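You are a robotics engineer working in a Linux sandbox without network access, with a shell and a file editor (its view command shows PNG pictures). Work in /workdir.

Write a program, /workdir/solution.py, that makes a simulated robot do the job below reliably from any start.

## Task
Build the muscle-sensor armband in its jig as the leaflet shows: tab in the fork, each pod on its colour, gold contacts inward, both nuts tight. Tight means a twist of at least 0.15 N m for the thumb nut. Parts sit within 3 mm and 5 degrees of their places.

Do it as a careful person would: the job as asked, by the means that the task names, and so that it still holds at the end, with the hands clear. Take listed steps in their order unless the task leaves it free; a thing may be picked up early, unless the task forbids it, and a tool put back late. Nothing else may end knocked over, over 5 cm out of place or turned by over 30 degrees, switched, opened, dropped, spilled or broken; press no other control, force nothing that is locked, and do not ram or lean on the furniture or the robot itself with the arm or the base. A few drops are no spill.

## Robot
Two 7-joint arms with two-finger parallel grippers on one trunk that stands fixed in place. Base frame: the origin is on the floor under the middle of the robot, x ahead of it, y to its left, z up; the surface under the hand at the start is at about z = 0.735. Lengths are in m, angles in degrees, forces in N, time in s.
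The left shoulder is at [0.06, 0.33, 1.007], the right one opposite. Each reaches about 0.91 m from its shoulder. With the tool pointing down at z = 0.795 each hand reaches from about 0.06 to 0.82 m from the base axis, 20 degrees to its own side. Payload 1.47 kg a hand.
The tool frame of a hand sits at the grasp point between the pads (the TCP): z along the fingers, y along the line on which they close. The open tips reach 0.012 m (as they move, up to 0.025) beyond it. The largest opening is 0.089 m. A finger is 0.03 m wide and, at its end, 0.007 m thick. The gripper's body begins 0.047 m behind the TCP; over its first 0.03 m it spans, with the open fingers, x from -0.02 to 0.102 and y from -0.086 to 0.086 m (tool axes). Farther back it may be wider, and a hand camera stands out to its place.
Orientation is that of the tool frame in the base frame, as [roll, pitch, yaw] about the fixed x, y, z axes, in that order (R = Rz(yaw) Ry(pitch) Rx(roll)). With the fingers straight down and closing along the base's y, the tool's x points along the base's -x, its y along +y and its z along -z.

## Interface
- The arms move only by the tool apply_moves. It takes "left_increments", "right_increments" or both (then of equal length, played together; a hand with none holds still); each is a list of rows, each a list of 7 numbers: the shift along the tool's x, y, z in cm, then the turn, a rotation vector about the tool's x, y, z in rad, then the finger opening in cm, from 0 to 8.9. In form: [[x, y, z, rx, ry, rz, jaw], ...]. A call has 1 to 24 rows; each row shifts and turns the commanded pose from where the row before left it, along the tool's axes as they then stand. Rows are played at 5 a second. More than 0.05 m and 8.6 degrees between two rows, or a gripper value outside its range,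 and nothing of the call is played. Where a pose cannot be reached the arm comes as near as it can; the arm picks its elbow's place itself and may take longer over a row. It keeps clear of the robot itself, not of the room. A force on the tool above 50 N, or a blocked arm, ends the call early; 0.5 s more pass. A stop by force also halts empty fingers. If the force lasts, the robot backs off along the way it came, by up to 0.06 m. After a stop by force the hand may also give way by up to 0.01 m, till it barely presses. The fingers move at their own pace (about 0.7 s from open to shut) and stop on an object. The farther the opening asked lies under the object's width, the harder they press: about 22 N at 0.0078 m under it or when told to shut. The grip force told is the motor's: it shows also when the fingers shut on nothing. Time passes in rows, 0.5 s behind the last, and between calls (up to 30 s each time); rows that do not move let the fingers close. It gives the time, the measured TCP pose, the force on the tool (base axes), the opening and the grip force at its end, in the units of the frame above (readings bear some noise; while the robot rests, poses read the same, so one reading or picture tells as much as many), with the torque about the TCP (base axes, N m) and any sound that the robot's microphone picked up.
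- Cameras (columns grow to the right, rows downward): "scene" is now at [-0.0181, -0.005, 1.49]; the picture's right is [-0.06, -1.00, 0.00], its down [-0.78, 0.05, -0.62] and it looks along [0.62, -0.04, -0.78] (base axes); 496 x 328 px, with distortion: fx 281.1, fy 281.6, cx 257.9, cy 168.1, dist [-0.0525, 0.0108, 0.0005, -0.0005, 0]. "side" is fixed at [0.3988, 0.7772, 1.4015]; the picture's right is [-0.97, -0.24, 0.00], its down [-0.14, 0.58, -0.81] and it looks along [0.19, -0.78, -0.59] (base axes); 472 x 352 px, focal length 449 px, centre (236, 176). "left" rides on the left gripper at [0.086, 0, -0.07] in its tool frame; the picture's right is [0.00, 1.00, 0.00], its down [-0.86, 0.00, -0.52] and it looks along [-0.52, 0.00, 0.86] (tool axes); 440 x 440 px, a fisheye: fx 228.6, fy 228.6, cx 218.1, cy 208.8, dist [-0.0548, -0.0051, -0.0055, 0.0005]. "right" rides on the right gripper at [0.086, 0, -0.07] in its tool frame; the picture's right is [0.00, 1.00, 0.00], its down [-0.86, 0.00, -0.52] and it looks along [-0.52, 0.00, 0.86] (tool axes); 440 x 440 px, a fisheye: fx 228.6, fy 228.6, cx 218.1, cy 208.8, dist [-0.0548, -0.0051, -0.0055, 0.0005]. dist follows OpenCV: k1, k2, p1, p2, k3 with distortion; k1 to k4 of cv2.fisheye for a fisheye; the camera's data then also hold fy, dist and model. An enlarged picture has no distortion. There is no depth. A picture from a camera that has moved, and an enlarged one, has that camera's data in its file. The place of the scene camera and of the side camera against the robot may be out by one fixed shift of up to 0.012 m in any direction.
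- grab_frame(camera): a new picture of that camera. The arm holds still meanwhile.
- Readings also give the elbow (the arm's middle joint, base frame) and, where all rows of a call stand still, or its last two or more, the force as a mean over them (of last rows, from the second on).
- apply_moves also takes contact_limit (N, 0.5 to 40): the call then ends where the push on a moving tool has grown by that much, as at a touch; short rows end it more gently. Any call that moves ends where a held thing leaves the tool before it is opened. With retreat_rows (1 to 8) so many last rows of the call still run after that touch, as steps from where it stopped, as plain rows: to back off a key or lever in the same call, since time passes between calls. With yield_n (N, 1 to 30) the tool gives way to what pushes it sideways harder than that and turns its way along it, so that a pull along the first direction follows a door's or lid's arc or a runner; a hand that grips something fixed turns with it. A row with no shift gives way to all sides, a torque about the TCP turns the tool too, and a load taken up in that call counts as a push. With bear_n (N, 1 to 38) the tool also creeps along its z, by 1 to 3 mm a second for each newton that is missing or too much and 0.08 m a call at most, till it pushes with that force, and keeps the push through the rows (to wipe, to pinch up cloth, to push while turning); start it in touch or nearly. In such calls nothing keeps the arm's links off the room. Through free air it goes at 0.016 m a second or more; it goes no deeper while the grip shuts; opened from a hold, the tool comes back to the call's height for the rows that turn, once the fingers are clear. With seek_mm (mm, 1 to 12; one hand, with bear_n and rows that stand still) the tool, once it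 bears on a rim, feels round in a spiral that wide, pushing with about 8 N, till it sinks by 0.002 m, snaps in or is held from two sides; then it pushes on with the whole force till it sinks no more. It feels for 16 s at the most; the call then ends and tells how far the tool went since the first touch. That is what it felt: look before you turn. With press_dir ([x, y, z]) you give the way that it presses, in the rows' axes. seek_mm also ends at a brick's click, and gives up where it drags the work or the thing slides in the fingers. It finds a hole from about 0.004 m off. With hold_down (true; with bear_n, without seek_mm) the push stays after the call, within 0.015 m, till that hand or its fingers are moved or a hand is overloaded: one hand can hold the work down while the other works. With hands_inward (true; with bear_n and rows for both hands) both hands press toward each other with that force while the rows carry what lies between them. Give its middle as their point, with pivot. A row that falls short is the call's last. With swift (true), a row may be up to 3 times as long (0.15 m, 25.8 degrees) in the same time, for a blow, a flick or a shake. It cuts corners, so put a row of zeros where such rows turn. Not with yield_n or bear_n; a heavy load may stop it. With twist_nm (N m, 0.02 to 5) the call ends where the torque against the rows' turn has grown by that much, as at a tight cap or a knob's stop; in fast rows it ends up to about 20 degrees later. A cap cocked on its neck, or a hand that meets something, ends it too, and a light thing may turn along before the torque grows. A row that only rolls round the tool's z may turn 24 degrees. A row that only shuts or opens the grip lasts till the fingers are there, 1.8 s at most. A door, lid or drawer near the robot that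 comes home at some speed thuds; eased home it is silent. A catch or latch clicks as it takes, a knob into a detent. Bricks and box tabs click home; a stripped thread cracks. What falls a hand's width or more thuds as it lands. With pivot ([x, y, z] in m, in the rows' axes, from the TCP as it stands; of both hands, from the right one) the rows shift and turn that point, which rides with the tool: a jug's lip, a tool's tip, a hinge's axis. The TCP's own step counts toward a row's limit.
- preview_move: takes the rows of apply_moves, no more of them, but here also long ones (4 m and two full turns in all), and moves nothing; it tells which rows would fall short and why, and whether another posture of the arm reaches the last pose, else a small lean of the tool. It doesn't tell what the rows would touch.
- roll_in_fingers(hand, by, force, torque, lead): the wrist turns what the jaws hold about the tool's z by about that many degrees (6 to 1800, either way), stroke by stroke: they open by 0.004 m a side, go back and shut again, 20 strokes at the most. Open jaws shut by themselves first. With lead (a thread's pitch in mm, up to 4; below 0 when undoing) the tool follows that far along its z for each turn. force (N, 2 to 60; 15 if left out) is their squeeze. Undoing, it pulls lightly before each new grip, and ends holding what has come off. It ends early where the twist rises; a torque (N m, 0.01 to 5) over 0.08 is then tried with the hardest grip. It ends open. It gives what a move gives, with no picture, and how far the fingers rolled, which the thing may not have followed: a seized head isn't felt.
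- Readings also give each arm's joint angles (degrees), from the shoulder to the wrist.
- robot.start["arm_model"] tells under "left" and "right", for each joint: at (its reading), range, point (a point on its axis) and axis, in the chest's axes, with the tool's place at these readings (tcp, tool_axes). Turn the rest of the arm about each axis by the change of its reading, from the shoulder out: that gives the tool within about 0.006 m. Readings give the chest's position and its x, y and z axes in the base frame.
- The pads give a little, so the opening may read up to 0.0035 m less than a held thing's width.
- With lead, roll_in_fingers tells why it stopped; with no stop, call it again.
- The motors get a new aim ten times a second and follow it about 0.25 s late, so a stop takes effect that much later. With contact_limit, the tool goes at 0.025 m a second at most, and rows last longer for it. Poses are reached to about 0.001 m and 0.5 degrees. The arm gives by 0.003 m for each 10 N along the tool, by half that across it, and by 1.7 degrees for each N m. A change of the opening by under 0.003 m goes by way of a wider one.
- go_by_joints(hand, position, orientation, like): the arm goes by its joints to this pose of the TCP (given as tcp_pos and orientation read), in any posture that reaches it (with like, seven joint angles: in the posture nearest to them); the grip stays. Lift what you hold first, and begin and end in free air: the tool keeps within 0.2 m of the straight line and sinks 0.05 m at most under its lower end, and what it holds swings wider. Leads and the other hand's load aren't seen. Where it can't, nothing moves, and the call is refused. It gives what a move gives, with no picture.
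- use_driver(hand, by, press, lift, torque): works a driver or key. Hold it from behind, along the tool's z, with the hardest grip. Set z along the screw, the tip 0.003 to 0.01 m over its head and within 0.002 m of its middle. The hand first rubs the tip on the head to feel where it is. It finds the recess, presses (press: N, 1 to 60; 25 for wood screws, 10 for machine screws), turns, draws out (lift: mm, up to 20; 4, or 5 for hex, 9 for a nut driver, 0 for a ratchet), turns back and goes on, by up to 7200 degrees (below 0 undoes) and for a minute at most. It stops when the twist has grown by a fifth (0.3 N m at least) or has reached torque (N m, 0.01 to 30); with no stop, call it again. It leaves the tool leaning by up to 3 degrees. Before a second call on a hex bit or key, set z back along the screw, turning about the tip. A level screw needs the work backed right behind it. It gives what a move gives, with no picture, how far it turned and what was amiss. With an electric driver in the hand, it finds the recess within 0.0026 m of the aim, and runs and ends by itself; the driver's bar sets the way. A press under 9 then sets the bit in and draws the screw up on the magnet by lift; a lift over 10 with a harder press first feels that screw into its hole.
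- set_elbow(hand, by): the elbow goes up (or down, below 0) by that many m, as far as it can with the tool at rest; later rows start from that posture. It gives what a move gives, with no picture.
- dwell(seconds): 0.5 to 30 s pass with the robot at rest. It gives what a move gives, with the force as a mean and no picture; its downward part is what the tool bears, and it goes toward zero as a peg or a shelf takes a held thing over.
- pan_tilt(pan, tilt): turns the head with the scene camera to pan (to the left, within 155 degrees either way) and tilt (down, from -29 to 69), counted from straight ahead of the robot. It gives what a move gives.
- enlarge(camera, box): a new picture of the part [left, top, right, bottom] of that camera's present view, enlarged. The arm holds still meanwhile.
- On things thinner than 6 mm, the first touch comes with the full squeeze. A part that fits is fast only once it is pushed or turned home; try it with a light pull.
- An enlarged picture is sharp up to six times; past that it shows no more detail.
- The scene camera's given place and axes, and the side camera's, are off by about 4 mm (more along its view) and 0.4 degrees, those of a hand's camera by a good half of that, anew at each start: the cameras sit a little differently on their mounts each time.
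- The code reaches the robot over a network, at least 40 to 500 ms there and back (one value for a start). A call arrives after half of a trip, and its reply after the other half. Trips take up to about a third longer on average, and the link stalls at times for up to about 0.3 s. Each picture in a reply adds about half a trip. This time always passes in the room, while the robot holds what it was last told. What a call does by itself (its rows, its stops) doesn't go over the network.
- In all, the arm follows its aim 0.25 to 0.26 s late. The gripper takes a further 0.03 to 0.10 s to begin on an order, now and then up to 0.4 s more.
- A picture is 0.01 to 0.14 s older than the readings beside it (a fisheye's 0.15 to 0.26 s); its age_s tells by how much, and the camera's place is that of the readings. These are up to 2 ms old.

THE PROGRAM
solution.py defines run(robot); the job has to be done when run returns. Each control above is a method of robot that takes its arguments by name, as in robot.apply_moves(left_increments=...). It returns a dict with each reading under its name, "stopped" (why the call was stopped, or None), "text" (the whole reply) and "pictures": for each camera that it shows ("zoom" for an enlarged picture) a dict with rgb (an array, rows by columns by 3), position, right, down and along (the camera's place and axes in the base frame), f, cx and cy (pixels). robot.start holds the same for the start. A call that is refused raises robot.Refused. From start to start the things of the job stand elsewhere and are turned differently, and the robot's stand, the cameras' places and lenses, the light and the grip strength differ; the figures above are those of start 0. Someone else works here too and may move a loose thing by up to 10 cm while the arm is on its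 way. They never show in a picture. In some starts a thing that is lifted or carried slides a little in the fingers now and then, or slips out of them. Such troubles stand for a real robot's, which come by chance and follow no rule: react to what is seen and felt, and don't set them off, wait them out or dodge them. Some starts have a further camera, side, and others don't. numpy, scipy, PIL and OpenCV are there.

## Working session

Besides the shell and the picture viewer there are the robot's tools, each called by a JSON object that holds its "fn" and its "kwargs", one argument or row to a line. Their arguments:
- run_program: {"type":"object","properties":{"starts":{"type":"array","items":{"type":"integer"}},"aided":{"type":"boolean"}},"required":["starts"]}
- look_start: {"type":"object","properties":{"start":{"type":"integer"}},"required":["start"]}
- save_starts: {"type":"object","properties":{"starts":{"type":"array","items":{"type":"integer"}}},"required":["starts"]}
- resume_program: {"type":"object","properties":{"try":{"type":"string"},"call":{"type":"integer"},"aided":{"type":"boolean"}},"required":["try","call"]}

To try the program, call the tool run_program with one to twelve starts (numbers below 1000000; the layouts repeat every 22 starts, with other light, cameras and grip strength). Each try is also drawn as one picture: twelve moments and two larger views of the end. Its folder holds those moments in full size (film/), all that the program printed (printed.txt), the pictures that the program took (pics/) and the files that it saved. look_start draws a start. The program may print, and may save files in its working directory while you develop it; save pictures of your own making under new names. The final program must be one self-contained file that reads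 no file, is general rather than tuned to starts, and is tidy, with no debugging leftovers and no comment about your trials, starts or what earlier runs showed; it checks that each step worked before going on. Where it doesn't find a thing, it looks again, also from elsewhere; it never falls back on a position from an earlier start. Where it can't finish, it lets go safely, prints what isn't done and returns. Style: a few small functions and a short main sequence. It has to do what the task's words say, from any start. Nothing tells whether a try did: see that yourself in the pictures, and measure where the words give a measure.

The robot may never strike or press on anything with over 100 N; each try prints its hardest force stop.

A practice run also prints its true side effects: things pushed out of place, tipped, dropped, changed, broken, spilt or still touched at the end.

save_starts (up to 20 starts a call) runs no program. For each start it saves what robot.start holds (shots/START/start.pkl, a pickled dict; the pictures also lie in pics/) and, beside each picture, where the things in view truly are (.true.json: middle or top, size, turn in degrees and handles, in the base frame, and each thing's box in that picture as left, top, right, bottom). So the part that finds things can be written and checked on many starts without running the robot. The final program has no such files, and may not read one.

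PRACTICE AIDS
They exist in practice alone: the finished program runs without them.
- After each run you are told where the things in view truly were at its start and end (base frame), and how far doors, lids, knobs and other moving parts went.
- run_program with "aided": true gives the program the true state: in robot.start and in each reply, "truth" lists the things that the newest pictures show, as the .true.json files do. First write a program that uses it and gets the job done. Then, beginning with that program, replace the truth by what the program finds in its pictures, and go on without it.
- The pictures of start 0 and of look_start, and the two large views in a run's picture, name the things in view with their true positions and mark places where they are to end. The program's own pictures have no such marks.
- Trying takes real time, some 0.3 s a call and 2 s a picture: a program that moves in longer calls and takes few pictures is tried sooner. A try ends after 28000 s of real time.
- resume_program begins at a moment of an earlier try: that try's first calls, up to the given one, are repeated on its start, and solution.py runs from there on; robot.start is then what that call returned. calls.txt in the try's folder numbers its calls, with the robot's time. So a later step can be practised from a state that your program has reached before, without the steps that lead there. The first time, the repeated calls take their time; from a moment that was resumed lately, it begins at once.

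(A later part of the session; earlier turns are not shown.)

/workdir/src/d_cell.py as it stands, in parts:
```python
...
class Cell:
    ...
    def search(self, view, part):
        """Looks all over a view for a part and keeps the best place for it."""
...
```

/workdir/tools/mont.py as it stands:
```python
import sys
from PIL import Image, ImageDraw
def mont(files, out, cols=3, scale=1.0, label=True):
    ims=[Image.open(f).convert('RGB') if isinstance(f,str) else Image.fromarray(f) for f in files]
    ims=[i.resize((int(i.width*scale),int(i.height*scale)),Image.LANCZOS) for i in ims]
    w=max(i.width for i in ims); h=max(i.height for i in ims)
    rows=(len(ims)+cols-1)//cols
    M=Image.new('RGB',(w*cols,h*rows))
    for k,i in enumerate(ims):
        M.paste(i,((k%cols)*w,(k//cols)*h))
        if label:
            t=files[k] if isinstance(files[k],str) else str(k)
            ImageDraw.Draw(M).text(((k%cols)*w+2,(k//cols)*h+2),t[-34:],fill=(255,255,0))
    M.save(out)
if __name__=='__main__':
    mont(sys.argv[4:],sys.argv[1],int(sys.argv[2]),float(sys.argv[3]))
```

```bash
cd /workdir && for s in 0 2 3 4 5 6 7 8; do echo "== $s"; awk '/TRANSFER/{printf "\n%s %s %s: ", $3,$4,$5} /lower:/{printf "%s ", $6} /pushed:/{printf "[p %s] ", $4} /measure/{printf "M "} /TROUBLE/{printf "TROUBLE "} /roll_in/{printf "R "}' runs/017_start$s/log.txt | grep -v "aside: M [-0-9.]* $"; done
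```

```text
== 0

pod ring seat: M -0.3 [p -0.3] 
green pod seat: M -0.7 [p -0.7] 
yellow pod seat: M -0.9 [p -0.9] 
orange pod seat: TROUBLE 
orange pod seat: M -0.9 [p -0.9] 
red pod seat: M 7.1 [p 6.2] 8.6 8.7 -0.4 [p -0.4] 
black pod seat: M 2.3 [p 2.2] 
white pod seat: M 0.1 [p 0.1] 
purple pod seat: M -0.6 [p -0.6] 
blue pod seat: M -0.3 [p -0.3] 
top ring seat: M -0.1 [p -0.1] 
first nut seat: M 7.6 7.9 7.9 7.9 3.6 [p 3.6] R R R 
second nut seat: TROUBLE 
second nut seat: M 8.7 7.6 8.7 8.6 8.4 8.8 8.3 M 8.3 8.1 8.3 7.4 8.0 8.1 7.9 M 8.2 3.7 [p 3.7] R R R 
== 2

pod ring seat: M -0.5 [p -0.5] 
green pod seat: M -0.9 [p -0.9] 
yellow pod seat: M -1.3 [p -1.3] 
orange pod seat: M -0.7 [p -0.7] 
red pod seat: M -1.1 [p -1.1] 
black pod seat: M -1.1 [p -1.1] 
white pod seat: M -0.7 [p -0.7] 
purple pod seat: M -2.2 
purple pod seat: M 0.1 [p 0.1] 
blue pod seat: M 0.3 [p 0.3] 
top ring seat: M -0.3 [p -0.3] 
first nut seat: M -0.9 
first nut seat: M 7.9 3.6 [p 3.6] R R R 
second nut seat: TROUBLE 
second nut seat: M 7.4 8.0 7.9 8.0 3.8 [p 3.8] R R R 
== 3

pod ring seat: M TROUBLE 
pod ring seat: M 0.2 [p 0.2] 
green pod seat: M -0.6 [p -0.6] 
yellow pod seat: M -0.4 [p -0.4] 
orange pod seat: M -0.5 [p -0.5] 
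red pod seat: M -1.5 
red pod seat: M -1.0 [p -1.0] 
black pod seat: M 5.0 [p -0.2] 
white pod seat: M -0.1 [p -0.1] 
purple pod seat: M -0.3 [p -0.3] 
blue pod seat: M -0.0 [p -0.0] 
top ring seat: M -0.0 [p -0.0] 
first nut seat: M 7.7 7.7 3.3 [p 3.3] R R R 
second nut seat: M -1.2 
second nut seat: M M -1.5 
second nut seat: M 8.3 8.3 8.6 4.4 [p 4.4] R R R 
== 4

pod ring seat: M 0.2 [p 0.2] 
green pod seat: M -0.7 [p -0.7] 
yellow pod seat: M TROUBLE 
yellow pod seat: M 0.3 
yellow pod seat: M 8.4 0.0 [p 0.0] 
orange pod seat: M 9.1 0.3 [p 0.3] 
red pod seat: M -1.2 
red pod seat: M 9.0 6.2 [p 0.1] 
black pod seat: M 8.8 5.4 [p 0.1] 
white pod seat: TROUBLE 
white pod seat: M -0.0 
white pod seat: M 7.5 9.9 1.1 [p 1.1] 
purple pod seat: M 6.6 [p 0.3] 
blue pod seat: M -0.8 [p -0.8] 
top ring seat: M 18.1 18.4 18.5 -0.3 [p -0.3] 
first nut seat: M -0.6 
first nut seat: M 9.2 9.2 4.8 [p 4.8] R R R 
second nut seat: M 8.5 8.5 7.9 8.2 8.5 4.2 [p 4.2] R R 
== 5

black pod aside: TROUBLE 
pod ring seat: M -0.5 [p -0.5] 
green pod seat: M -0.4 [p -0.4] 
yellow pod seat: M -0.3 [p -0.3] 
orange pod seat: M 9.3 0.6 [p 0.6] 
red pod seat: M -0.7 [p -0.7] 
black pod seat: M -0.3 
black pod seat: M -2.0 [p -2.0] 
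white pod seat: M -0.8 [p -0.8] 
purple pod seat: M -0.2 [p -0.2] 
blue pod seat: M -0.4 [p -0.4] 
top ring seat: M -1.1 [p -1.1] 
first nut seat: M 5.3 [p 5.3] R R R 
second nut seat: M M M M M TROUBLE 
second nut seat: M 8.7 8.8 4.7 [p 4.7] R R R 
== 6

pod ring seat: M 0.8 [p 0.8] 
green pod seat: M -2.2 [p -2.2] 
yellow pod seat: TROUBLE 
yellow pod seat: M 0.3 [p 0.3] 
orange pod seat: M 0.3 
orange pod seat: M -0.8 
orange pod seat: M 0.4 [p 0.4] 
red pod seat: M 8.7 6.0 [p -0.1] 
black pod seat: M 1.2 [p 1.2] 
white pod seat: M 1.0 
white pod seat: M 0.2 [p 0.2] 
purple pod seat: M -0.2 [p -0.2] 
blue pod seat: M 8.7 -0.1 [p -0.1] 
top ring seat: M 1.2 [p 1.2] 
first nut seat: M 5.2 [p 5.1] R R 
second nut seat: M 8.3 8.2 8.4 7.3 8.2 8.3 4.0 [p 4.0] R R R 
== 7

pod ring seat: M 0.8 [p 0.8] 
green pod seat: M -1.3 [p -1.3] 
yellow pod seat: M -1.3 [p -1.3] 
orange pod seat: M -1.4 [p -1.4] 
red pod seat: M -0.7 [p -0.7] 
black pod seat: M -0.5 [p -0.5] 
white pod seat: M 8.3 -0.5 [p -0.5] 
purple pod seat: M -1.1 
purple pod seat: M -0.6 [p -0.6] 
blue pod seat: M -1.5 [p -1.5] 
top ring seat: M -0.7 [p -0.7] 
first nut seat: M 3.8 [p 3.8] R R R 
second nut seat: M 7.8 3.6 [p 3.6] R R R 
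== 8

pod ring seat: M -0.4 [p -0.4] 
green pod seat: M 0.4 [p 0.4] 
yellow pod seat: M 6.9 [p 0.8] 
orange pod seat: M -0.3 [p -0.3] 
red pod seat: M 7.0 [p 7.2] 0.1 [p 0.1] 
black pod seat: M 6.2 [p -0.7] 
white pod seat: M 6.3 [p 0.0] 
purple pod seat: M -0.2 [p -0.2] 
blue pod seat: M 8.4 -0.2 [p -0.2] 
top ring seat: M 18.7 -0.1 [p -0.1] 
first nut seat: M -0.5 
first nut seat: M 7.8 7.8 7.9 3.5 [p 3.5] R R R 
second nut seat: M -1.4 
second nut seat: M 9.0 9.0 8.4 8.9 9.0 8.3 9.0 M 8.4 9.1 9.3 4.9 [p 4.9] R R R 
```

```bash
cd /workdir && sed -n 209,232p runs/017_start0/log.txt | grep -v " move "| cut -c1-220; python3 tools/mont.py v/a.jpg 1 0.8 runs/017_start0/o035_*.jpg runs/017_start0/o037_*.jpg runs/017_start0/o038_*.jpg
```

```text
 612.4 SEEK orange pod 0 None [array([ 0.6, -0.2,  0.8])]
 632.7      jump 260 right (536.7 -197.0 907.1|yaw 180.0 tilt 0.0) d[-0.3 -0.   0.1] r[-0.  -0.   0.1] elbow [0.1537, -0.3042, 1.2874] True
 641.6      jump 263 right (634.6 -197.2 907.1|yaw -0.0 tilt 0.0) d[-0.1 -0.5 -0.1] r[0.2 0.2 0.1] elbow [0.2302, -0.2885, 1.248] True
 650.6      jump 266 right (606.3 0.4 907.1|yaw 180.0 tilt 0.0) d[0.2 0.1 0.4] r[-0.1  0.1  0.2] elbow [0.2437, -0.2165, 1.2109] True
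 659.5      jump 269 right (668.5 -19.6 913.0|yaw -0.9 tilt 15.0) d[-0.3  0.1  0.1] r[-0.  -0.2 -0.2] elbow [0.2438, -0.2356, 1.2223] True
 674.9      jump 272 right (270.0 -330.0 1020.0|yaw 0.0 tilt 0.0) d[-0.2  0.2  0.2] r[ 0.1 -0.3  0.2] elbow [-0.1558, -0.3291, 1.2125] True
 678.1      jump 273 left (692.7 226.4 907.0|yaw -150.0 tilt 0.0) d[ 0.1 -1.   0.2] r[ 0.3  0.1 -0.2] elbow [0.2732, 0.2987, 1.2061] True
 684.9      jump 276 left (737.4 278.9 912.1|yaw 31.0 tilt 15.0) d[0.5 0.2 0. ] r[ 0.2 -0.1  0.3] elbow [0.2646, 0.3114, 1.2233] True
 690.2      jump 279 left (270.0 450.0 1020.0|yaw 0.0 tilt 0.0) d[-0.3  0.1  0.1] r[-0.1  0.  -0.1] elbow [-0.1003, 0.2377, 1.2423] True
 694.3      jump 280 right (692.8 -274.1 907.1|yaw -150.0 tilt 0.0) d[-0.3  0.1  0.4] r[-0.   0.1 -0.1] elbow [0.2701, -0.3104, 1.2158] True
 703.1      jump 283 right (737.0 -230.1 913.6|yaw 30.7 tilt 15.0) d[ 0.4 -0.5 -0.1] r[-0.1  0.2  0.1] elbow [0.2675, -0.3033, 1.2194] True
 711.5      jump 286 right (270.0 -330.0 1020.0|yaw 0.0 tilt 0.0) d[-0.1 -0.5  0.5] r[ 0.1 -0.1 -0.1] elbow [-0.1529, -0.3316, 1.2136] True
 715.3      jump 287 left (406.4 250.9 907.0|yaw 180.0 tilt 0.0) d[ 0.1 -0.8 -0.2] r[ 0.1 -0.2 -0.2] elbow [0.0228, 0.3387, 1.302] True
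 722.1      jump 290 left (504.0 249.7 907.0|yaw -0.0 tilt 0.0) d[0.4 0.  0.5] r[0.1 0.2 0.1] elbow [0.1174, 0.3174, 1.3019] True
 726.9      jump 293 left (270.0 450.0 1020.0|yaw 0.0 tilt 0.0) d[-0.6 -0.5  0.3] r[0.1 0.1 0.1] elbow [-0.1026, 0.2376, 1.2419] True
 731.3      jump 294 right (406.3 -249.6 907.1|yaw 180.0 tilt 0.0) d[-0.2  0.4 -0.2] r[-0.2  0.1  0. ] elbow [0.0233, -0.3409, 1.3003] True
 739.1      jump 297 right (504.2 -249.8 907.1|yaw -0.0 tilt 0.0) d[ 0.3 -0.4  0.4] r[-0.   0.1  0. ] elbow [0.1144, -0.3203, 1.2966] True
 741.0   sought 0.00 None
 741.0 state 299
 751.4      jump 300 right (270.0 -330.0 1020.0|yaw 0.0 tilt 0.0) d[-0.1 -0.5 -0.1] r[0.1 0.  0.1] elbow [-0.154, -0.3316, 1.2194] True
 751.4 survey o037 real 17 total 1453 cpu 287 rss 428
 751.4   found orange pod 0.92 (585.6 -197.1 734.9|yaw 100.5 tilt 0.0)
 751.4   plan orange pod ('right', '(4.0 -0.8 50.0|yaw 180.0 tilt 0.0)', 0.0168, '(585.6 -193.0 784.9|yaw -79.5 tilt 0.0)') real 2.2
 751.4 TRANSFER orange pod seat (585.6 -197.1 734.9|yaw 100.5 tilt 0.0)
```

View /workdir/v/a.jpg

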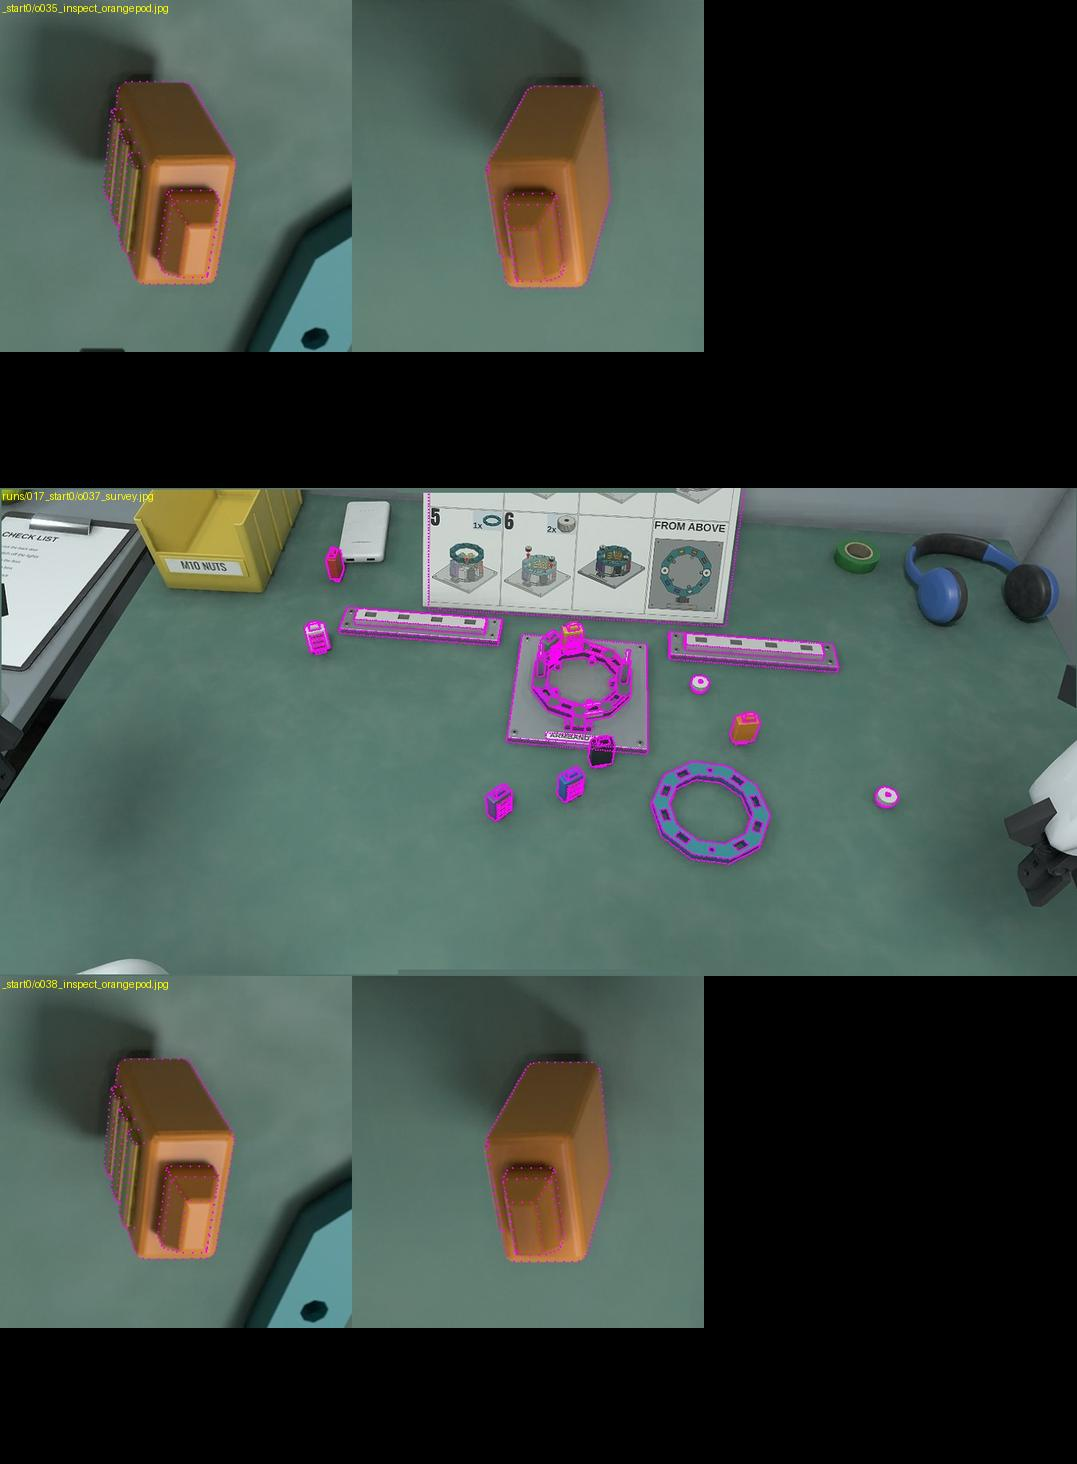

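```bash
cd /workdir && cat > tools/t31.py <<'EOF'
# grades of inspections, and nut taps relative to the tap that caught
import re,glob,sys,numpy as np
np.set_printoptions(precision=1,suppress=True,linewidth=200)
G={}
for f in sorted(glob.glob(sys.argv[1]+'/log.txt')):
    taps=[];nut=False;last=None
    for l in open(f):
        m=re.search(r'(inspect|measure) (.*?) (True |False )?o(\d+) (g.*?) \(.*?(truth-mid \[(.*?)\])',l)
        if m:
            g=float(m[5].split()[-2][1:]); e=np.linalg.norm([float(x) for x in m[7].split()])
            gs=[float(x[1:]) for x in m[5].split()[::2]]
            G.setdefault((m[1],m[2].replace('first ','').replace('second ','')),[]).append((g,e,m[3],f[5:15]+':'+m[4]))
        if 'TRANSFER' in l: nut='nut' in l and 'seat' in l; taps=[]
        m=re.search(r"'step': 0.001, 'contact_limit': 4\} \((\S+) (\S+) (\S+)\|",l)
        if m: last=[float(m[1]),float(m[2])]
        if nut and 'lower:' in l: taps.append([*last,float(l.split()[5])])
        if nut and 'pushed' in l:
            t=np.array(taps); print(f[5:15],'first off',t[0,:2]-t[-1,:2],' '.join('%.1f:%.1f'%(np.linalg.norm(a[:2]-t[-1,:2]),a[2]-t[-1,2]) for a in t[:-1]))
for k in sorted(G):
    v=sorted(G[k]); print(k,len(v),'median %.2f'%v[len(v)//2][0],' '.join('%.2f/%.0f%s(%s)'%(g,e,'F' if t=='False ' else '',n[9:]) for g,e,t,n in v[:6]))
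EOF
python3 tools/t31.py 'runs/017_*'
```

```text
017_start0 first off [0.6 0.2] 0.6:4.0 2.6:4.3 1.4:4.3 2.4:4.3
017_start0 first off [ 2.3 -0.5] 2.4:5.0 0.2:3.9 2.3:5.0 2.3:4.9 2.4:4.7 4.0:5.1 0.8:4.6 1.3:4.6 2.5:4.4 1.3:4.6 0.8:3.7 3.8:4.3 1.3:4.4 2.4:4.2 1.5:4.5
017_start2 first off [1.5 0.2] 1.5:4.3
017_start2 first off [ 0.4 -0.1] 0.4:3.6 1.7:4.2 2.6:4.1 1.7:4.2
017_start3 first off [1.3 0. ] 1.3:4.4 2.3:4.4
017_start3 first off [1.5 0.2] 1.5:3.9 2.1:3.9 2.5:4.2
017_start4 first off [ 1.6 -1.1] 1.9:4.4 2.4:4.4
017_start4 first off [ 2.7 -1.8] 3.2:4.3 2.0:4.3 1.6:3.7 2.3:4.0 3.2:4.3
017_start5 first off [0. 0.] 
017_start5 first off [1.8 1.2] 2.2:4.0 2.3:4.1
017_start6 first off [0. 0.] 
017_start6 first off [ 2.5 -2.5] 3.5:4.3 2.0:4.2 2.3:4.4 1.7:3.3 2.4:4.2 5.0:4.3
017_start7 first off [0. 0.] 
017_start7 first off [1.5 0.8] 1.7:4.2
017_start8 first off [ 2.1 -1.5] 2.6:4.3 1.5:4.3 2.1:4.4
017_start8 first off [ 1.8 -0.7] 1.9:4.1 1.8:4.1 0.5:3.5 3.2:4.0 2.0:4.1 0.6:3.4 3.6:4.1 0.9:3.5 2.1:4.2 3.4:4.4
('inspect', 'black pod') 31 median 0.78 0.69/1(4:013) 0.71/1(5:025) 0.71/3(5:052) 0.72/1(5:056) 0.72/2(5:054) 0.73/1(5:026)
('inspect', 'blue pod') 26 median 0.79 0.68/2(5:019) 0.68/2(6:019) 0.69/2(6:021) 0.72/1(8:066) 0.74/2(5:021) 0.76/2(6:073)
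('inspect', 'green pod') 29 median 0.82 0.73/2(5:036) 0.74/1(6:012) 0.76/1(8:038) 0.76/2(5:012) 0.77/1(7:042) 0.78/1(3:033)
('inspect', 'nut') 47 median 0.85 0.65/2(5:074) 0.75/1(2:071) 0.76/1(5:076) 0.79/1(0:072) 0.80/1(7:080) 0.80/1(5:085)
('inspect', 'orange pod') 23 median 0.82 0.54/1F(0:035) 0.58/1(0:038) 0.72/1(7:048) 0.79/2(7:050) 0.79/2(0:040) 0.80/1(3:039)
('inspect', 'pod ring') 19 median 0.65 0.59/9(7:036) 0.61/8(2:027) 0.62/7(6:029) 0.63/8(4:024) 0.64/8(5:032) 0.64/8(4:026)
('inspect', 'purple pod') 28 median 0.80 0.70/1(0:013) 0.71/1(6:014) 0.71/1(5:017) 0.76/0(8:062) 0.76/0(0:017) 0.76/2(3:061)
('inspect', 'red pod') 25 median 0.80 0.71/1(3:043) 0.72/1(6:015) 0.73/1(2:015) 0.73/2(7:054) 0.77/0(4:049) 0.78/1(5:048)
('inspect', 'top ring') 16 median 0.85 0.70/2(5:070) 0.76/2(5:072) 0.78/1(0:062) 0.80/0(8:068) 0.81/1(4:079) 0.82/1(4:077)
('inspect', 'white pod') 42 median 0.77 0.28/41F(3:015) 0.33/35F(8:013) 0.37/43F(3:016) 0.41/28F(7:015) 0.43/37F(7:014) 0.49/111F(7:016)
('inspect', 'yellow pod') 33 median 0.83 0.70/2(5:038) 0.74/2(8:042) 0.75/1(2:014) 0.75/1(0:021) 0.77/1(6:039) 0.78/1(0:033)
('measure', 'black pod') 13 median 0.80 0.61/2(5:051) 0.72/2(7:021) 0.76/3(5:055) 0.78/1(5:027) 0.79/2(8:025) 0.79/3(8:053)
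('measure', 'blue pod') 10 median 0.81 0.59/4(6:020) 0.65/2(5:020) 0.77/1(8:065) 0.78/1(7:073) 0.81/2(4:074) 0.81/3(6:074)
('measure', 'green pod') 11 median 0.85 0.80/1(8:037) 0.82/3(3:032) 0.84/2(5:035) 0.84/3(2:032) 0.85/2(7:041) 0.85/3(2:020)
('measure', 'nut') 31 median 0.55 0.40/4(3:081) 0.41/1(5:080) 0.42/1(5:082) 0.48/1(2:076) 0.50/1(4:082) 0.50/2(8:086)
('measure', 'orange pod') 10 median 0.85 0.64/2(8:045) 0.71/2(6:046) 0.80/2(2:040) 0.84/3(6:050) 0.85/1(5:043) 0.85/1(3:040)
('measure', 'pod ring') 9 median 0.71 0.19/74(3:024) 0.69/7(6:028) 0.69/9(3:028) 0.70/7(2:028) 0.71/8(0:024) 0.72/9(8:033)
('measure', 'purple pod') 11 median 0.85 0.62/2(0:016) 0.77/4(2:056) 0.81/3(7:069) 0.82/2(0:055) 0.83/2(8:061) 0.85/1(4:070)
('measure', 'red pod') 11 median 0.86 0.69/1(4:048) 0.82/3(7:053) 0.83/2(8:049) 0.84/2(3:048) 0.84/2(2:044) 0.86/1(3:044)
('measure', 'top ring') 8 median 0.85 0.79/1(5:071) 0.80/1(0:063) 0.83/0(8:069) 0.84/2(3:068) 0.85/1(6:078) 0.85/1(4:078)
('measure', 'white pod') 14 median 0.79 0.59/2(2:052) 0.60/3(8:021) 0.67/2(7:029) 0.68/4(4:021) 0.71/7(6:024) 0.75/3(6:066)
('measure', 'yellow pod') 14 median 0.80 0.68/1(0:020) 0.70/2(4:040) 0.73/1(4:036) 0.74/3(5:039) 0.78/2(2:036) 0.78/2(6:038)
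```

```bash
cd /workdir && for s in 0 2 3 4 5 6 7 8; do echo "== $s"; grep "calibrate" runs/017_start$s/log.txt | cut -c1-130; grep -B1 "RESULT pod ring done\|RESULT top ring done\|RESULT .* nut done" runs/017_start$s/log.txt | grep inspect | sed 's/ o[0-9]* g.* (/ (/; s/d\[.*truth/truth/' | cut -c1-130;  grep -B1 "measure .* nut" runs/017_start$s/log.txt | grep -v "^--" | sed 's/ d\[[^]]*\] r\[[^]]*\] elbow.*//' | cut -c1-190 | paste - - | awk '$0 !~ /\((49|50)/' | sed 's/  */ /g'; done
```

```text
== 0
  57.2 calibrate right (655.2 0.3 734.9|yaw -90.0 tilt 0.0) mount [-0.6 -0.5  0.6] [-0.07, -0.01, 0.09] [('o001', '0.78'), ('o002'
  98.0 calibrate left (655.2 0.3 734.9|yaw -90.0 tilt 0.0) mount [-0.1 -0.7 -0.1] [0.01, -0.22, 0.01] [('o007', '0.70'), ('o008', 
 390.3   inspect pod ring True (655.8 -0.2 742.6|yaw -90.3 tilt 0.1) truth-mid [-8.8  0.2  0.7] tilt 0 yaw -90.0 real 27
1267.7   inspect top ring True (656.1 0.7 788.5|yaw -90.3 tilt 0.4) truth-mid [-0.1  0.4  0.5] tilt 0 yaw -90.0 real 14
1503.8   inspect first nut True (655.1 -53.1 798.7|yaw -120.7 tilt 0.7) truth-mid [-0.   0.1  0.3] tilt 0 yaw -112.0 real 12
1845.3   inspect second nut True (655.4 52.8 799.1|yaw -61.1 tilt 0.6) truth-mid [-0.3  0.2 -0.1] tilt 0 yaw -8.0 real 16
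1313.9 jump 561 right (655.6 -53.3 850.9|yaw 29.7 tilt 0.1)	1315.7 measure first nut o067 g0.59 m31 (655.1 -56.0 820.1|yaw 29.6 tilt 2.0) in tool d[-1.1 0.6 2.3] r[ 0.1 -1.9 0.1] truth-mid [0.6 0.9 1.9] tilt 0 yaw -75.0
1586.4 jump 625 right (656.1 52.7 850.9|yaw -0.3 tilt 0.1)	1588.2 measure second nut o073 g0.60 m33 (656.9 51.2 822.3|yaw 89.7 tilt 0.2) in tool d[ 0.3 0.6 -0.2] r[ 0.1 -0.4 0. ] truth-mid [0.1 0.9 0.7] tilt 1 yaw 31.0
1625.9 jump 644 right (655.8 52.7 850.7|yaw -0.2 tilt 0.4)	1627.7 measure second nut o074 g0.59 m32 (656.5 52.4 821.7|yaw 89.6 tilt 0.4) in tool d[0.3 0.4 0.3] r[ 0.1 -0.4 0. ] truth-mid [0.5 0.6 0.3] tilt 1 yaw 31.0
1664.7 jump 663 right (655.5 52.7 851.4|yaw -0.2 tilt 0.8)	1666.5 measure second nut o075 g0.58 m31 (656.2 52.1 822.4|yaw 89.5 tilt 0.6) in tool d[ 0. 0.5 -0.2] r[ 0.1 -0.1 0.1] truth-mid [0.7 0.9 0.6] tilt 1 yaw 32.0
== 2
  58.0 calibrate left (654.8 200.2 735.0|yaw -90.0 tilt 0.0) mount [-2.6  0.9  0.9] [0.05, 0.08, -0.02] [('o001', '0.78'), ('o002'
  99.4 calibrate right (654.8 200.2 735.0|yaw -90.0 tilt 0.0) mount [-0.3  0.4 -1.4] [0.13, -0.2, 0.05] [('o007', '0.54'), ('o008'
 476.5   inspect pod ring True (654.9 200.0 743.0|yaw -89.8 tilt 0.2) truth-mid [-7.9 -0.1  0.2] tilt 0 yaw -90.0 real 33
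1194.4   inspect top ring True (654.9 200.3 789.2|yaw 90.2 tilt 0.4) truth-mid [ 0.1 -0.3 -0.2] tilt 0 yaw -90.0 real 18
1488.0   inspect first nut True (654.2 147.1 798.6|yaw 103.7 tilt 0.9) truth-mid [ 0.9 -0.1  0.4] tilt 0 yaw 95.0 real 14
1761.6   inspect second nut True (654.1 253.5 798.9|yaw 59.7 tilt 0.3) truth-mid [-0.1  0.5  0.1] tilt 0 yaw 120.0 real 18
1312.1 jump 588 left (655.0 147.2 851.0|yaw 0.2 tilt 0.2)	1313.9 measure first nut o076 g0.48 m23 (653.2 146.6 821.2|yaw -89.9 tilt 0.8) in tool d[-1.3 0.1 0.9] r[-0.2 -0.9 0.2] truth-mid [0.8 0.3 0.8] tilt 1 yaw 133.0
1576.5 jump 649 left (654.6 253.2 851.0|yaw 0.2 tilt 0.2)	1578.4 measure second nut o082 g0.55 m31 (655.1 251.8 820.0|yaw -29.8 tilt 0.8) in tool d[-0.1 0.2 2.1] r[ 0. -1. -0.] truth-mid [0.8 0.2 1. ] tilt 0 yaw 157.0
== 3
  58.7 calibrate left (655.7 101.1 735.0|yaw -89.9 tilt 0.0) mount [ 3.2 -2.2 -1.3] [-0.04, -0.1, -0.02] [('o001', '0.85'), ('o002
 100.0 calibrate right (655.7 101.1 735.0|yaw -89.9 tilt 0.0) mount [-0.8  0.9 -2.2] [-0.2, -0.0, -0.07] [('o007', '0.81'), ('o008
 611.2   inspect pod ring True (656.1 101.5 743.1|yaw -89.8 tilt 0.2) truth-mid [-9.  -0.4  0.1] tilt 0 yaw -90.0 real 23
1346.9   inspect top ring True (655.6 102.5 788.4|yaw 90.5 tilt 0.4) truth-mid [ 0.4 -1.5  0.6] tilt 0 yaw -90.0 real 14
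1577.2   inspect first nut True (654.5 48.4 799.2|yaw -164.2 tilt 0.3) truth-mid [ 0.5 -1.4 -0.2] tilt 0 yaw -117.0 real 13
1959.3   inspect second nut True (655.0 154.0 798.7|yaw -57.9 tilt 0.3) truth-mid [-0.  -0.   0.3] tilt 0 yaw 25.0 real 14
1394.1 jump 567 right (656.1 48.3 851.0|yaw 0.2 tilt 0.2)	1396.0 measure first nut o072 g0.59 m31 (654.3 49.9 819.9|yaw -179.7 tilt 2.6) in tool d[-1.8 -1.2 2.2] r[-0.2 -2.7 0. ] truth-mid [ 1.4 -0.9 1.1] tilt 0 yaw -70.0
1697.2 jump 641 left (655.8 154.3 851.0|yaw 0.2 tilt 0.2)	1699.0 measure second nut o080 g0.53 m26 (652.6 154.5 820.1|yaw 149.7 tilt 6.0) in tool d[-3.8 -0.6 2.5] r[ 0.1 -6.2 0.6] truth-mid [ 1.6 -0.5 1.9] tilt 0 yaw 71.0
1775.3 jump 677 left (655.8 154.3 851.0|yaw -29.8 tilt 0.2)	1777.2 measure second nut o085 g0.57 m29 (655.9 154.7 821.6|yaw -119.4 tilt 0.8) in tool d[-0.3 -0.9 0.3] r[ 0.1 -1. -0.1] truth-mid [ 0. -0.7 0.4] tilt 0 yaw 57.0
== 4
  51.8 calibrate left (655.9 100.1 735.0|yaw -89.9 tilt 0.0) mount [ 2.2 -0.1  2.9] [0.06, 0.04, -0.09] [('o001', '0.77'), ('o002'
  90.7 calibrate right (655.9 100.1 735.0|yaw -89.9 tilt 0.0) mount [ 1.5  1.2 -0. ] [-0.21, 0.2, -0.19] [('o007', '0.78'), ('o008
 406.7   inspect pod ring True (656.4 99.7 742.9|yaw -90.0 tilt 0.2) truth-mid [-8.4  0.4  0.4] tilt 0 yaw -90.0 real 18
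1354.2   inspect top ring True (655.4 100.7 788.6|yaw 89.8 tilt 0.2) truth-mid [-0.4 -0.7  0.4] tilt 0 yaw -90.0 real 13
1631.9   inspect first nut True (655.4 46.6 799.7|yaw -91.1 tilt 0.6) truth-mid [-0.5  0.5 -0.7] tilt 0 yaw 117.0 real 14
1858.1   inspect second nut True (655.3 153.4 799.1|yaw -178.6 tilt 0.2) truth-mid [-1.2  0.6 -0.1] tilt 0 yaw 102.0 real 13
1455.1 jump 719 left (656.4 46.5 851.1|yaw -0.0 tilt 0.2)	1456.8 measure first nut o086 g0.56 m29 (656.4 45.8 821.1|yaw 150.0 tilt 1.0) in tool d[-0.4 0.5 0.9] r[ 0.4 -1.2 -0. ] truth-mid [-0.5 0.3 -0.1] tilt 1 yaw 155.0
1679.8 jump 760 left (656.4 152.5 851.1|yaw 30.0 tilt 0.2)	1681.5 measure second nut o090 g0.78 m56 (655.7 148.8 821.2|yaw -150.1 tilt 0.8) in tool d[-0.5 1. 0.5] r[ 0.2 -0.9 -0. ] truth-mid [-0.8 1.1 0.8] tilt 0 yaw 140.0
== 5
  53.2 calibrate left (654.6 101.2 735.0|yaw -90.1 tilt 0.0) mount [ 1.2 -1.  -5.7] [-0.2, -0.03, 0.32] [('o001', '0.73'), ('o002'
  94.8 calibrate right (654.6 101.2 735.0|yaw -90.1 tilt 0.0) mount [-2.2  2.4  5. ] [0.08, -0.06, 0.22] [('o007', '0.63'), ('o008
 527.9   inspect pod ring True (654.5 101.6 743.1|yaw -89.9 tilt 0.1) truth-mid [-7.5 -0.6  0.2] tilt 0 yaw -90.0 real 26
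1223.9   inspect top ring True (653.6 100.3 788.5|yaw 90.0 tilt 0.3) truth-mid [ 1.4 -0.4  0.5] tilt 0 yaw 90.0 real 15
1461.6   inspect first nut True (653.9 46.9 798.1|yaw -89.1 tilt 0.9) truth-mid [1.1 0.2 0.9] tilt 0 yaw -94.0 real 12
1751.2   inspect second nut True (653.7 154.6 799.4|yaw -89.2 tilt 1.4) truth-mid [ 1.1 -0.6 -0.4] tilt 0 yaw 124.0 real 14
1284.9 jump 591 right (654.7 48.5 851.0|yaw 0.1 tilt 0.1)	1286.6 measure first nut o075 g0.54 m29 (652.3 49.1 819.2|yaw 30.4 tilt 2.6) in tool d[-2.9 -0.5 2.7] r[ 0.1 -2.6 0. ] truth-mid [ 5.4 -0.1 3.8] tilt 5 yaw 68.0
1503.3 jump 628 left (654.4 154.5 851.0|yaw 0.1 tilt 0.1)	1505.1 measure second nut o079 g0.55 m26 (652.8 154.8 821.2|yaw 150.2 tilt 5.2) in tool d[-1.7 -0.7 0.7] r[-0.1 -5.2 -0. ] truth-mid [ 2.6 -0.8 1.8] tilt 1 yaw 140.0
1514.4 jump 634 left (653.1 154.5 849.8|yaw 0.1 tilt 0.5)	1516.1 measure second nut o081 g0.54 m25 (651.4 155.3 819.9|yaw 150.1 tilt 4.2) in tool d[-2.8 -0.8 2.1] r[-0.2 -4.1 -0. ] truth-mid [ 3.1 -0.3 2.1] tilt 1 yaw 140.0
1523.9 jump 640 left (652.8 154.5 850.3|yaw 0.2 tilt 0.7)	1525.6 measure second nut o083 g0.55 m27 (653.4 155.2 821.9|yaw 149.8 tilt 0.6) in tool d[-0.9 -0.9 0.6] r[-0.1 -0.6 0.2] truth-mid [ 1.5 -0.2 0.1] tilt 1 yaw 140.0
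1580.1 jump 668 left (654.4 154.5 851.0|yaw 30.1 tilt 0.1)	1581.8 measure second nut o086 g0.81 m62 (654.2 155.1 822.7|yaw -120.0 tilt 1.2) in tool d[ 0.2 -0.5 -0.6] r[ 0.4 -1.3 0.1] truth-mid [ 0.7 -0.1 0.3] tilt 1 yaw 155.0
== 6
  51.4 calibrate left (654.7 99.4 735.2|yaw -89.9 tilt 0.0) mount [ 1.7 -0.7 -2.1] [-0.0, 0.05, -0.01] [('o001', '0.69'), ('o002',
  95.1 calibrate right (654.7 99.4 735.2|yaw -89.9 tilt 0.0) mount [2.7 3.1 0.5] [-0.33, 0.05, -0.23] [('o007', '0.78'), ('o008', 
 444.4   inspect pod ring True (654.8 99.2 742.2|yaw -89.7 tilt 0.1) truth-mid [-6.8  0.9  1. ] tilt 0 yaw -90.0 real 25
1338.5   inspect top ring True (654.9 98.7 789.3|yaw 90.3 tilt 0.0) truth-mid [ 0.1  1.3 -0.3] tilt 0 yaw -90.0 real 17
1549.8   inspect first nut True (655.0 46.2 799.2|yaw -90.5 tilt 1.2) truth-mid [ 0.1  0.8 -0.2] tilt 0 yaw -70.0 real 11
1788.2   inspect second nut True (654.8 152.4 798.9|yaw 104.7 tilt 0.3) truth-mid [0.2 0.6 0.1] tilt 0 yaw 28.0 real 14
1380.4 jump 672 right (655.2 46.1 851.2|yaw 0.3 tilt 0.1)	1382.1 measure first nut o082 g0.78 m52 (655.0 44.8 821.1|yaw 0.6 tilt 1.0) in tool d[-0.2 1.1 1.5] r[ 0.1 -0.9 0. ] truth-mid [-0.1 1.2 -0.1] tilt 1 yaw -29.0
1592.8 jump 708 left (654.6 152.1 851.2|yaw 0.3 tilt 0.1)	1594.4 measure second nut o086 g0.56 m27 (654.3 149.9 819.8|yaw -149.9 tilt 1.7) in tool d[-0.6 1.1 2.5] r[-0. -1.7 0. ] truth-mid [1.5 1.1 1.2] tilt 1 yaw 65.0
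== 7
  53.5 calibrate left (655.1 -0.2 734.9|yaw -89.9 tilt 0.0) mount [-1.5  0.  -2.8] [0.01, 0.15, -0.19] [('o001', '0.72'), ('o002',
  94.6 calibrate right (655.1 -0.2 734.9|yaw -89.9 tilt 0.0) mount [-1.9 -0.7  2.5] [-0.18, 0.04, 0.23] [('o007', '0.76'), ('o008'
 784.5   inspect pod ring True (655.7 0.0 743.5|yaw -90.3 tilt 0.1) truth-mid [-8.7 -0.  -0.2] tilt 0 yaw -90.0 real 27
1463.0   inspect top ring True (655.8 -0.0 789.2|yaw 89.5 tilt 0.3) truth-mid [-0.8  0.  -0.2] tilt 0 yaw -90.0 real 14
1677.6   inspect first nut True (655.6 -53.0 799.5|yaw -150.1 tilt 0.3) truth-mid [-0.6  0.  -0.5] tilt 0 yaw 144.0 real 16
1913.1   inspect second nut True (656.2 52.9 799.7|yaw -59.6 tilt 0.6) truth-mid [-1.2  0.1 -0.7] tilt 0 yaw 151.0 real 14
1505.1 jump 661 right (655.6 -52.9 850.9|yaw -30.3 tilt 0.1)	1506.8 measure first nut o081 g0.56 m29 (654.8 -54.1 820.7|yaw -150.2 tilt 1.5) in tool d[-0.9 0.3 1.2] r[ 0.1 -1.4 0. ] truth-mid [0.1 0.2 0.3] tilt 0 yaw -177.0
1729.2 jump 697 right (655.7 52.8 851.1|yaw 29.7 tilt 0.9)	1730.9 measure second nut o085 g0.78 m60 (656.6 52.6 822.6|yaw 59.6 tilt 0.4) in tool d[-0.2 0.4 -0.4] r[ 0.1 -0.4 -0. ] truth-mid [-0.6 0.5 -0.6] tilt 1 yaw -161.0
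== 8
  58.7 calibrate left (655.2 99.6 735.0|yaw -89.9 tilt 0.0) mount [ 1.  -2.6  2.3] [-0.22, 0.13, 0.1] [('o001', '0.70'), ('o002', 
 101.6 calibrate right (655.2 99.6 735.0|yaw -89.9 tilt 0.0) mount [ 1.1 -0.9  2.1] [-0.22, 0.15, 0.07] [('o007', '0.46'), ('o008'
 623.7   inspect pod ring True (655.9 98.8 742.6|yaw -90.4 tilt 0.2) truth-mid [-9.   1.2  0.6] tilt 0 yaw -90.0 real 23
1312.2   inspect top ring True (654.8 99.1 789.1|yaw 89.8 tilt 0.1) truth-mid [ 0.2 -0.1 -0.1] tilt 0 yaw -90.0 real 13
1620.6   inspect first nut True (655.0 47.1 799.1|yaw -63.6 tilt 0.1) truth-mid [ 0.   0.9 -0.1] tilt 0 yaw -128.0 real 15
1968.4   inspect second nut True (656.1 152.1 799.6|yaw 119.9 tilt 0.3) truth-mid [-1.1  0.9 -0.6] tilt 0 yaw -52.0 real 14
1427.6 jump 614 right (655.8 45.9 851.1|yaw -0.4 tilt 0.2)	1429.5 measure first nut o077 g0.63 m37 (655.1 45.0 820.1|yaw -0.4 tilt 1.6) in tool d[-0.5 0.7 1.5] r[ 0.1 -1.4 0. ] truth-mid [0.7 1. 0.9] tilt 1 yaw -87.0
1744.3 jump 689 left (656.5 151.9 851.1|yaw -0.4 tilt 0.2)	1746.2 measure second nut o085 g0.51 m23 (656.4 150.9 821.7|yaw -30.6 tilt 0.9) in tool d[-0.7 1. 0.2] r[ 0.2 -0.6 0.1] truth-mid [-1.5 1.1 -0.7] tilt 1 yaw -16.0
1782.3 jump 708 left (657.4 151.9 851.7|yaw -0.4 tilt 0.6)	1784.1 measure second nut o086 g0.50 m22 (657.3 150.3 822.4|yaw -30.5 tilt 0.1) in tool d[ 0.4 0.8 -0.4] r[ 0.3 -0. -0. ] truth-mid [-1.3 0.7 -0.4] tilt 1 yaw -16.0
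```

```bash
cd /workdir && python3 tools/mont.py v/a.jpg 4 1.0 runs/017_start5/o075_*.jpg runs/017_start5/o079_*.jpg runs/017_start5/o081_*.jpg runs/017_start5/o086_*.jpg runs/017_start3/o080_*.jpg runs/017_start3/o072_*.jpg runs/017_start0/o073_*.jpg runs/017_start4/o090_*.jpg runs/017_start6/o086_*.jpg runs/017_start6/o082_*.jpg runs/017_start8/o085_*.jpg runs/017_start2/o076_*.jpg
```

```text
(no output)
```

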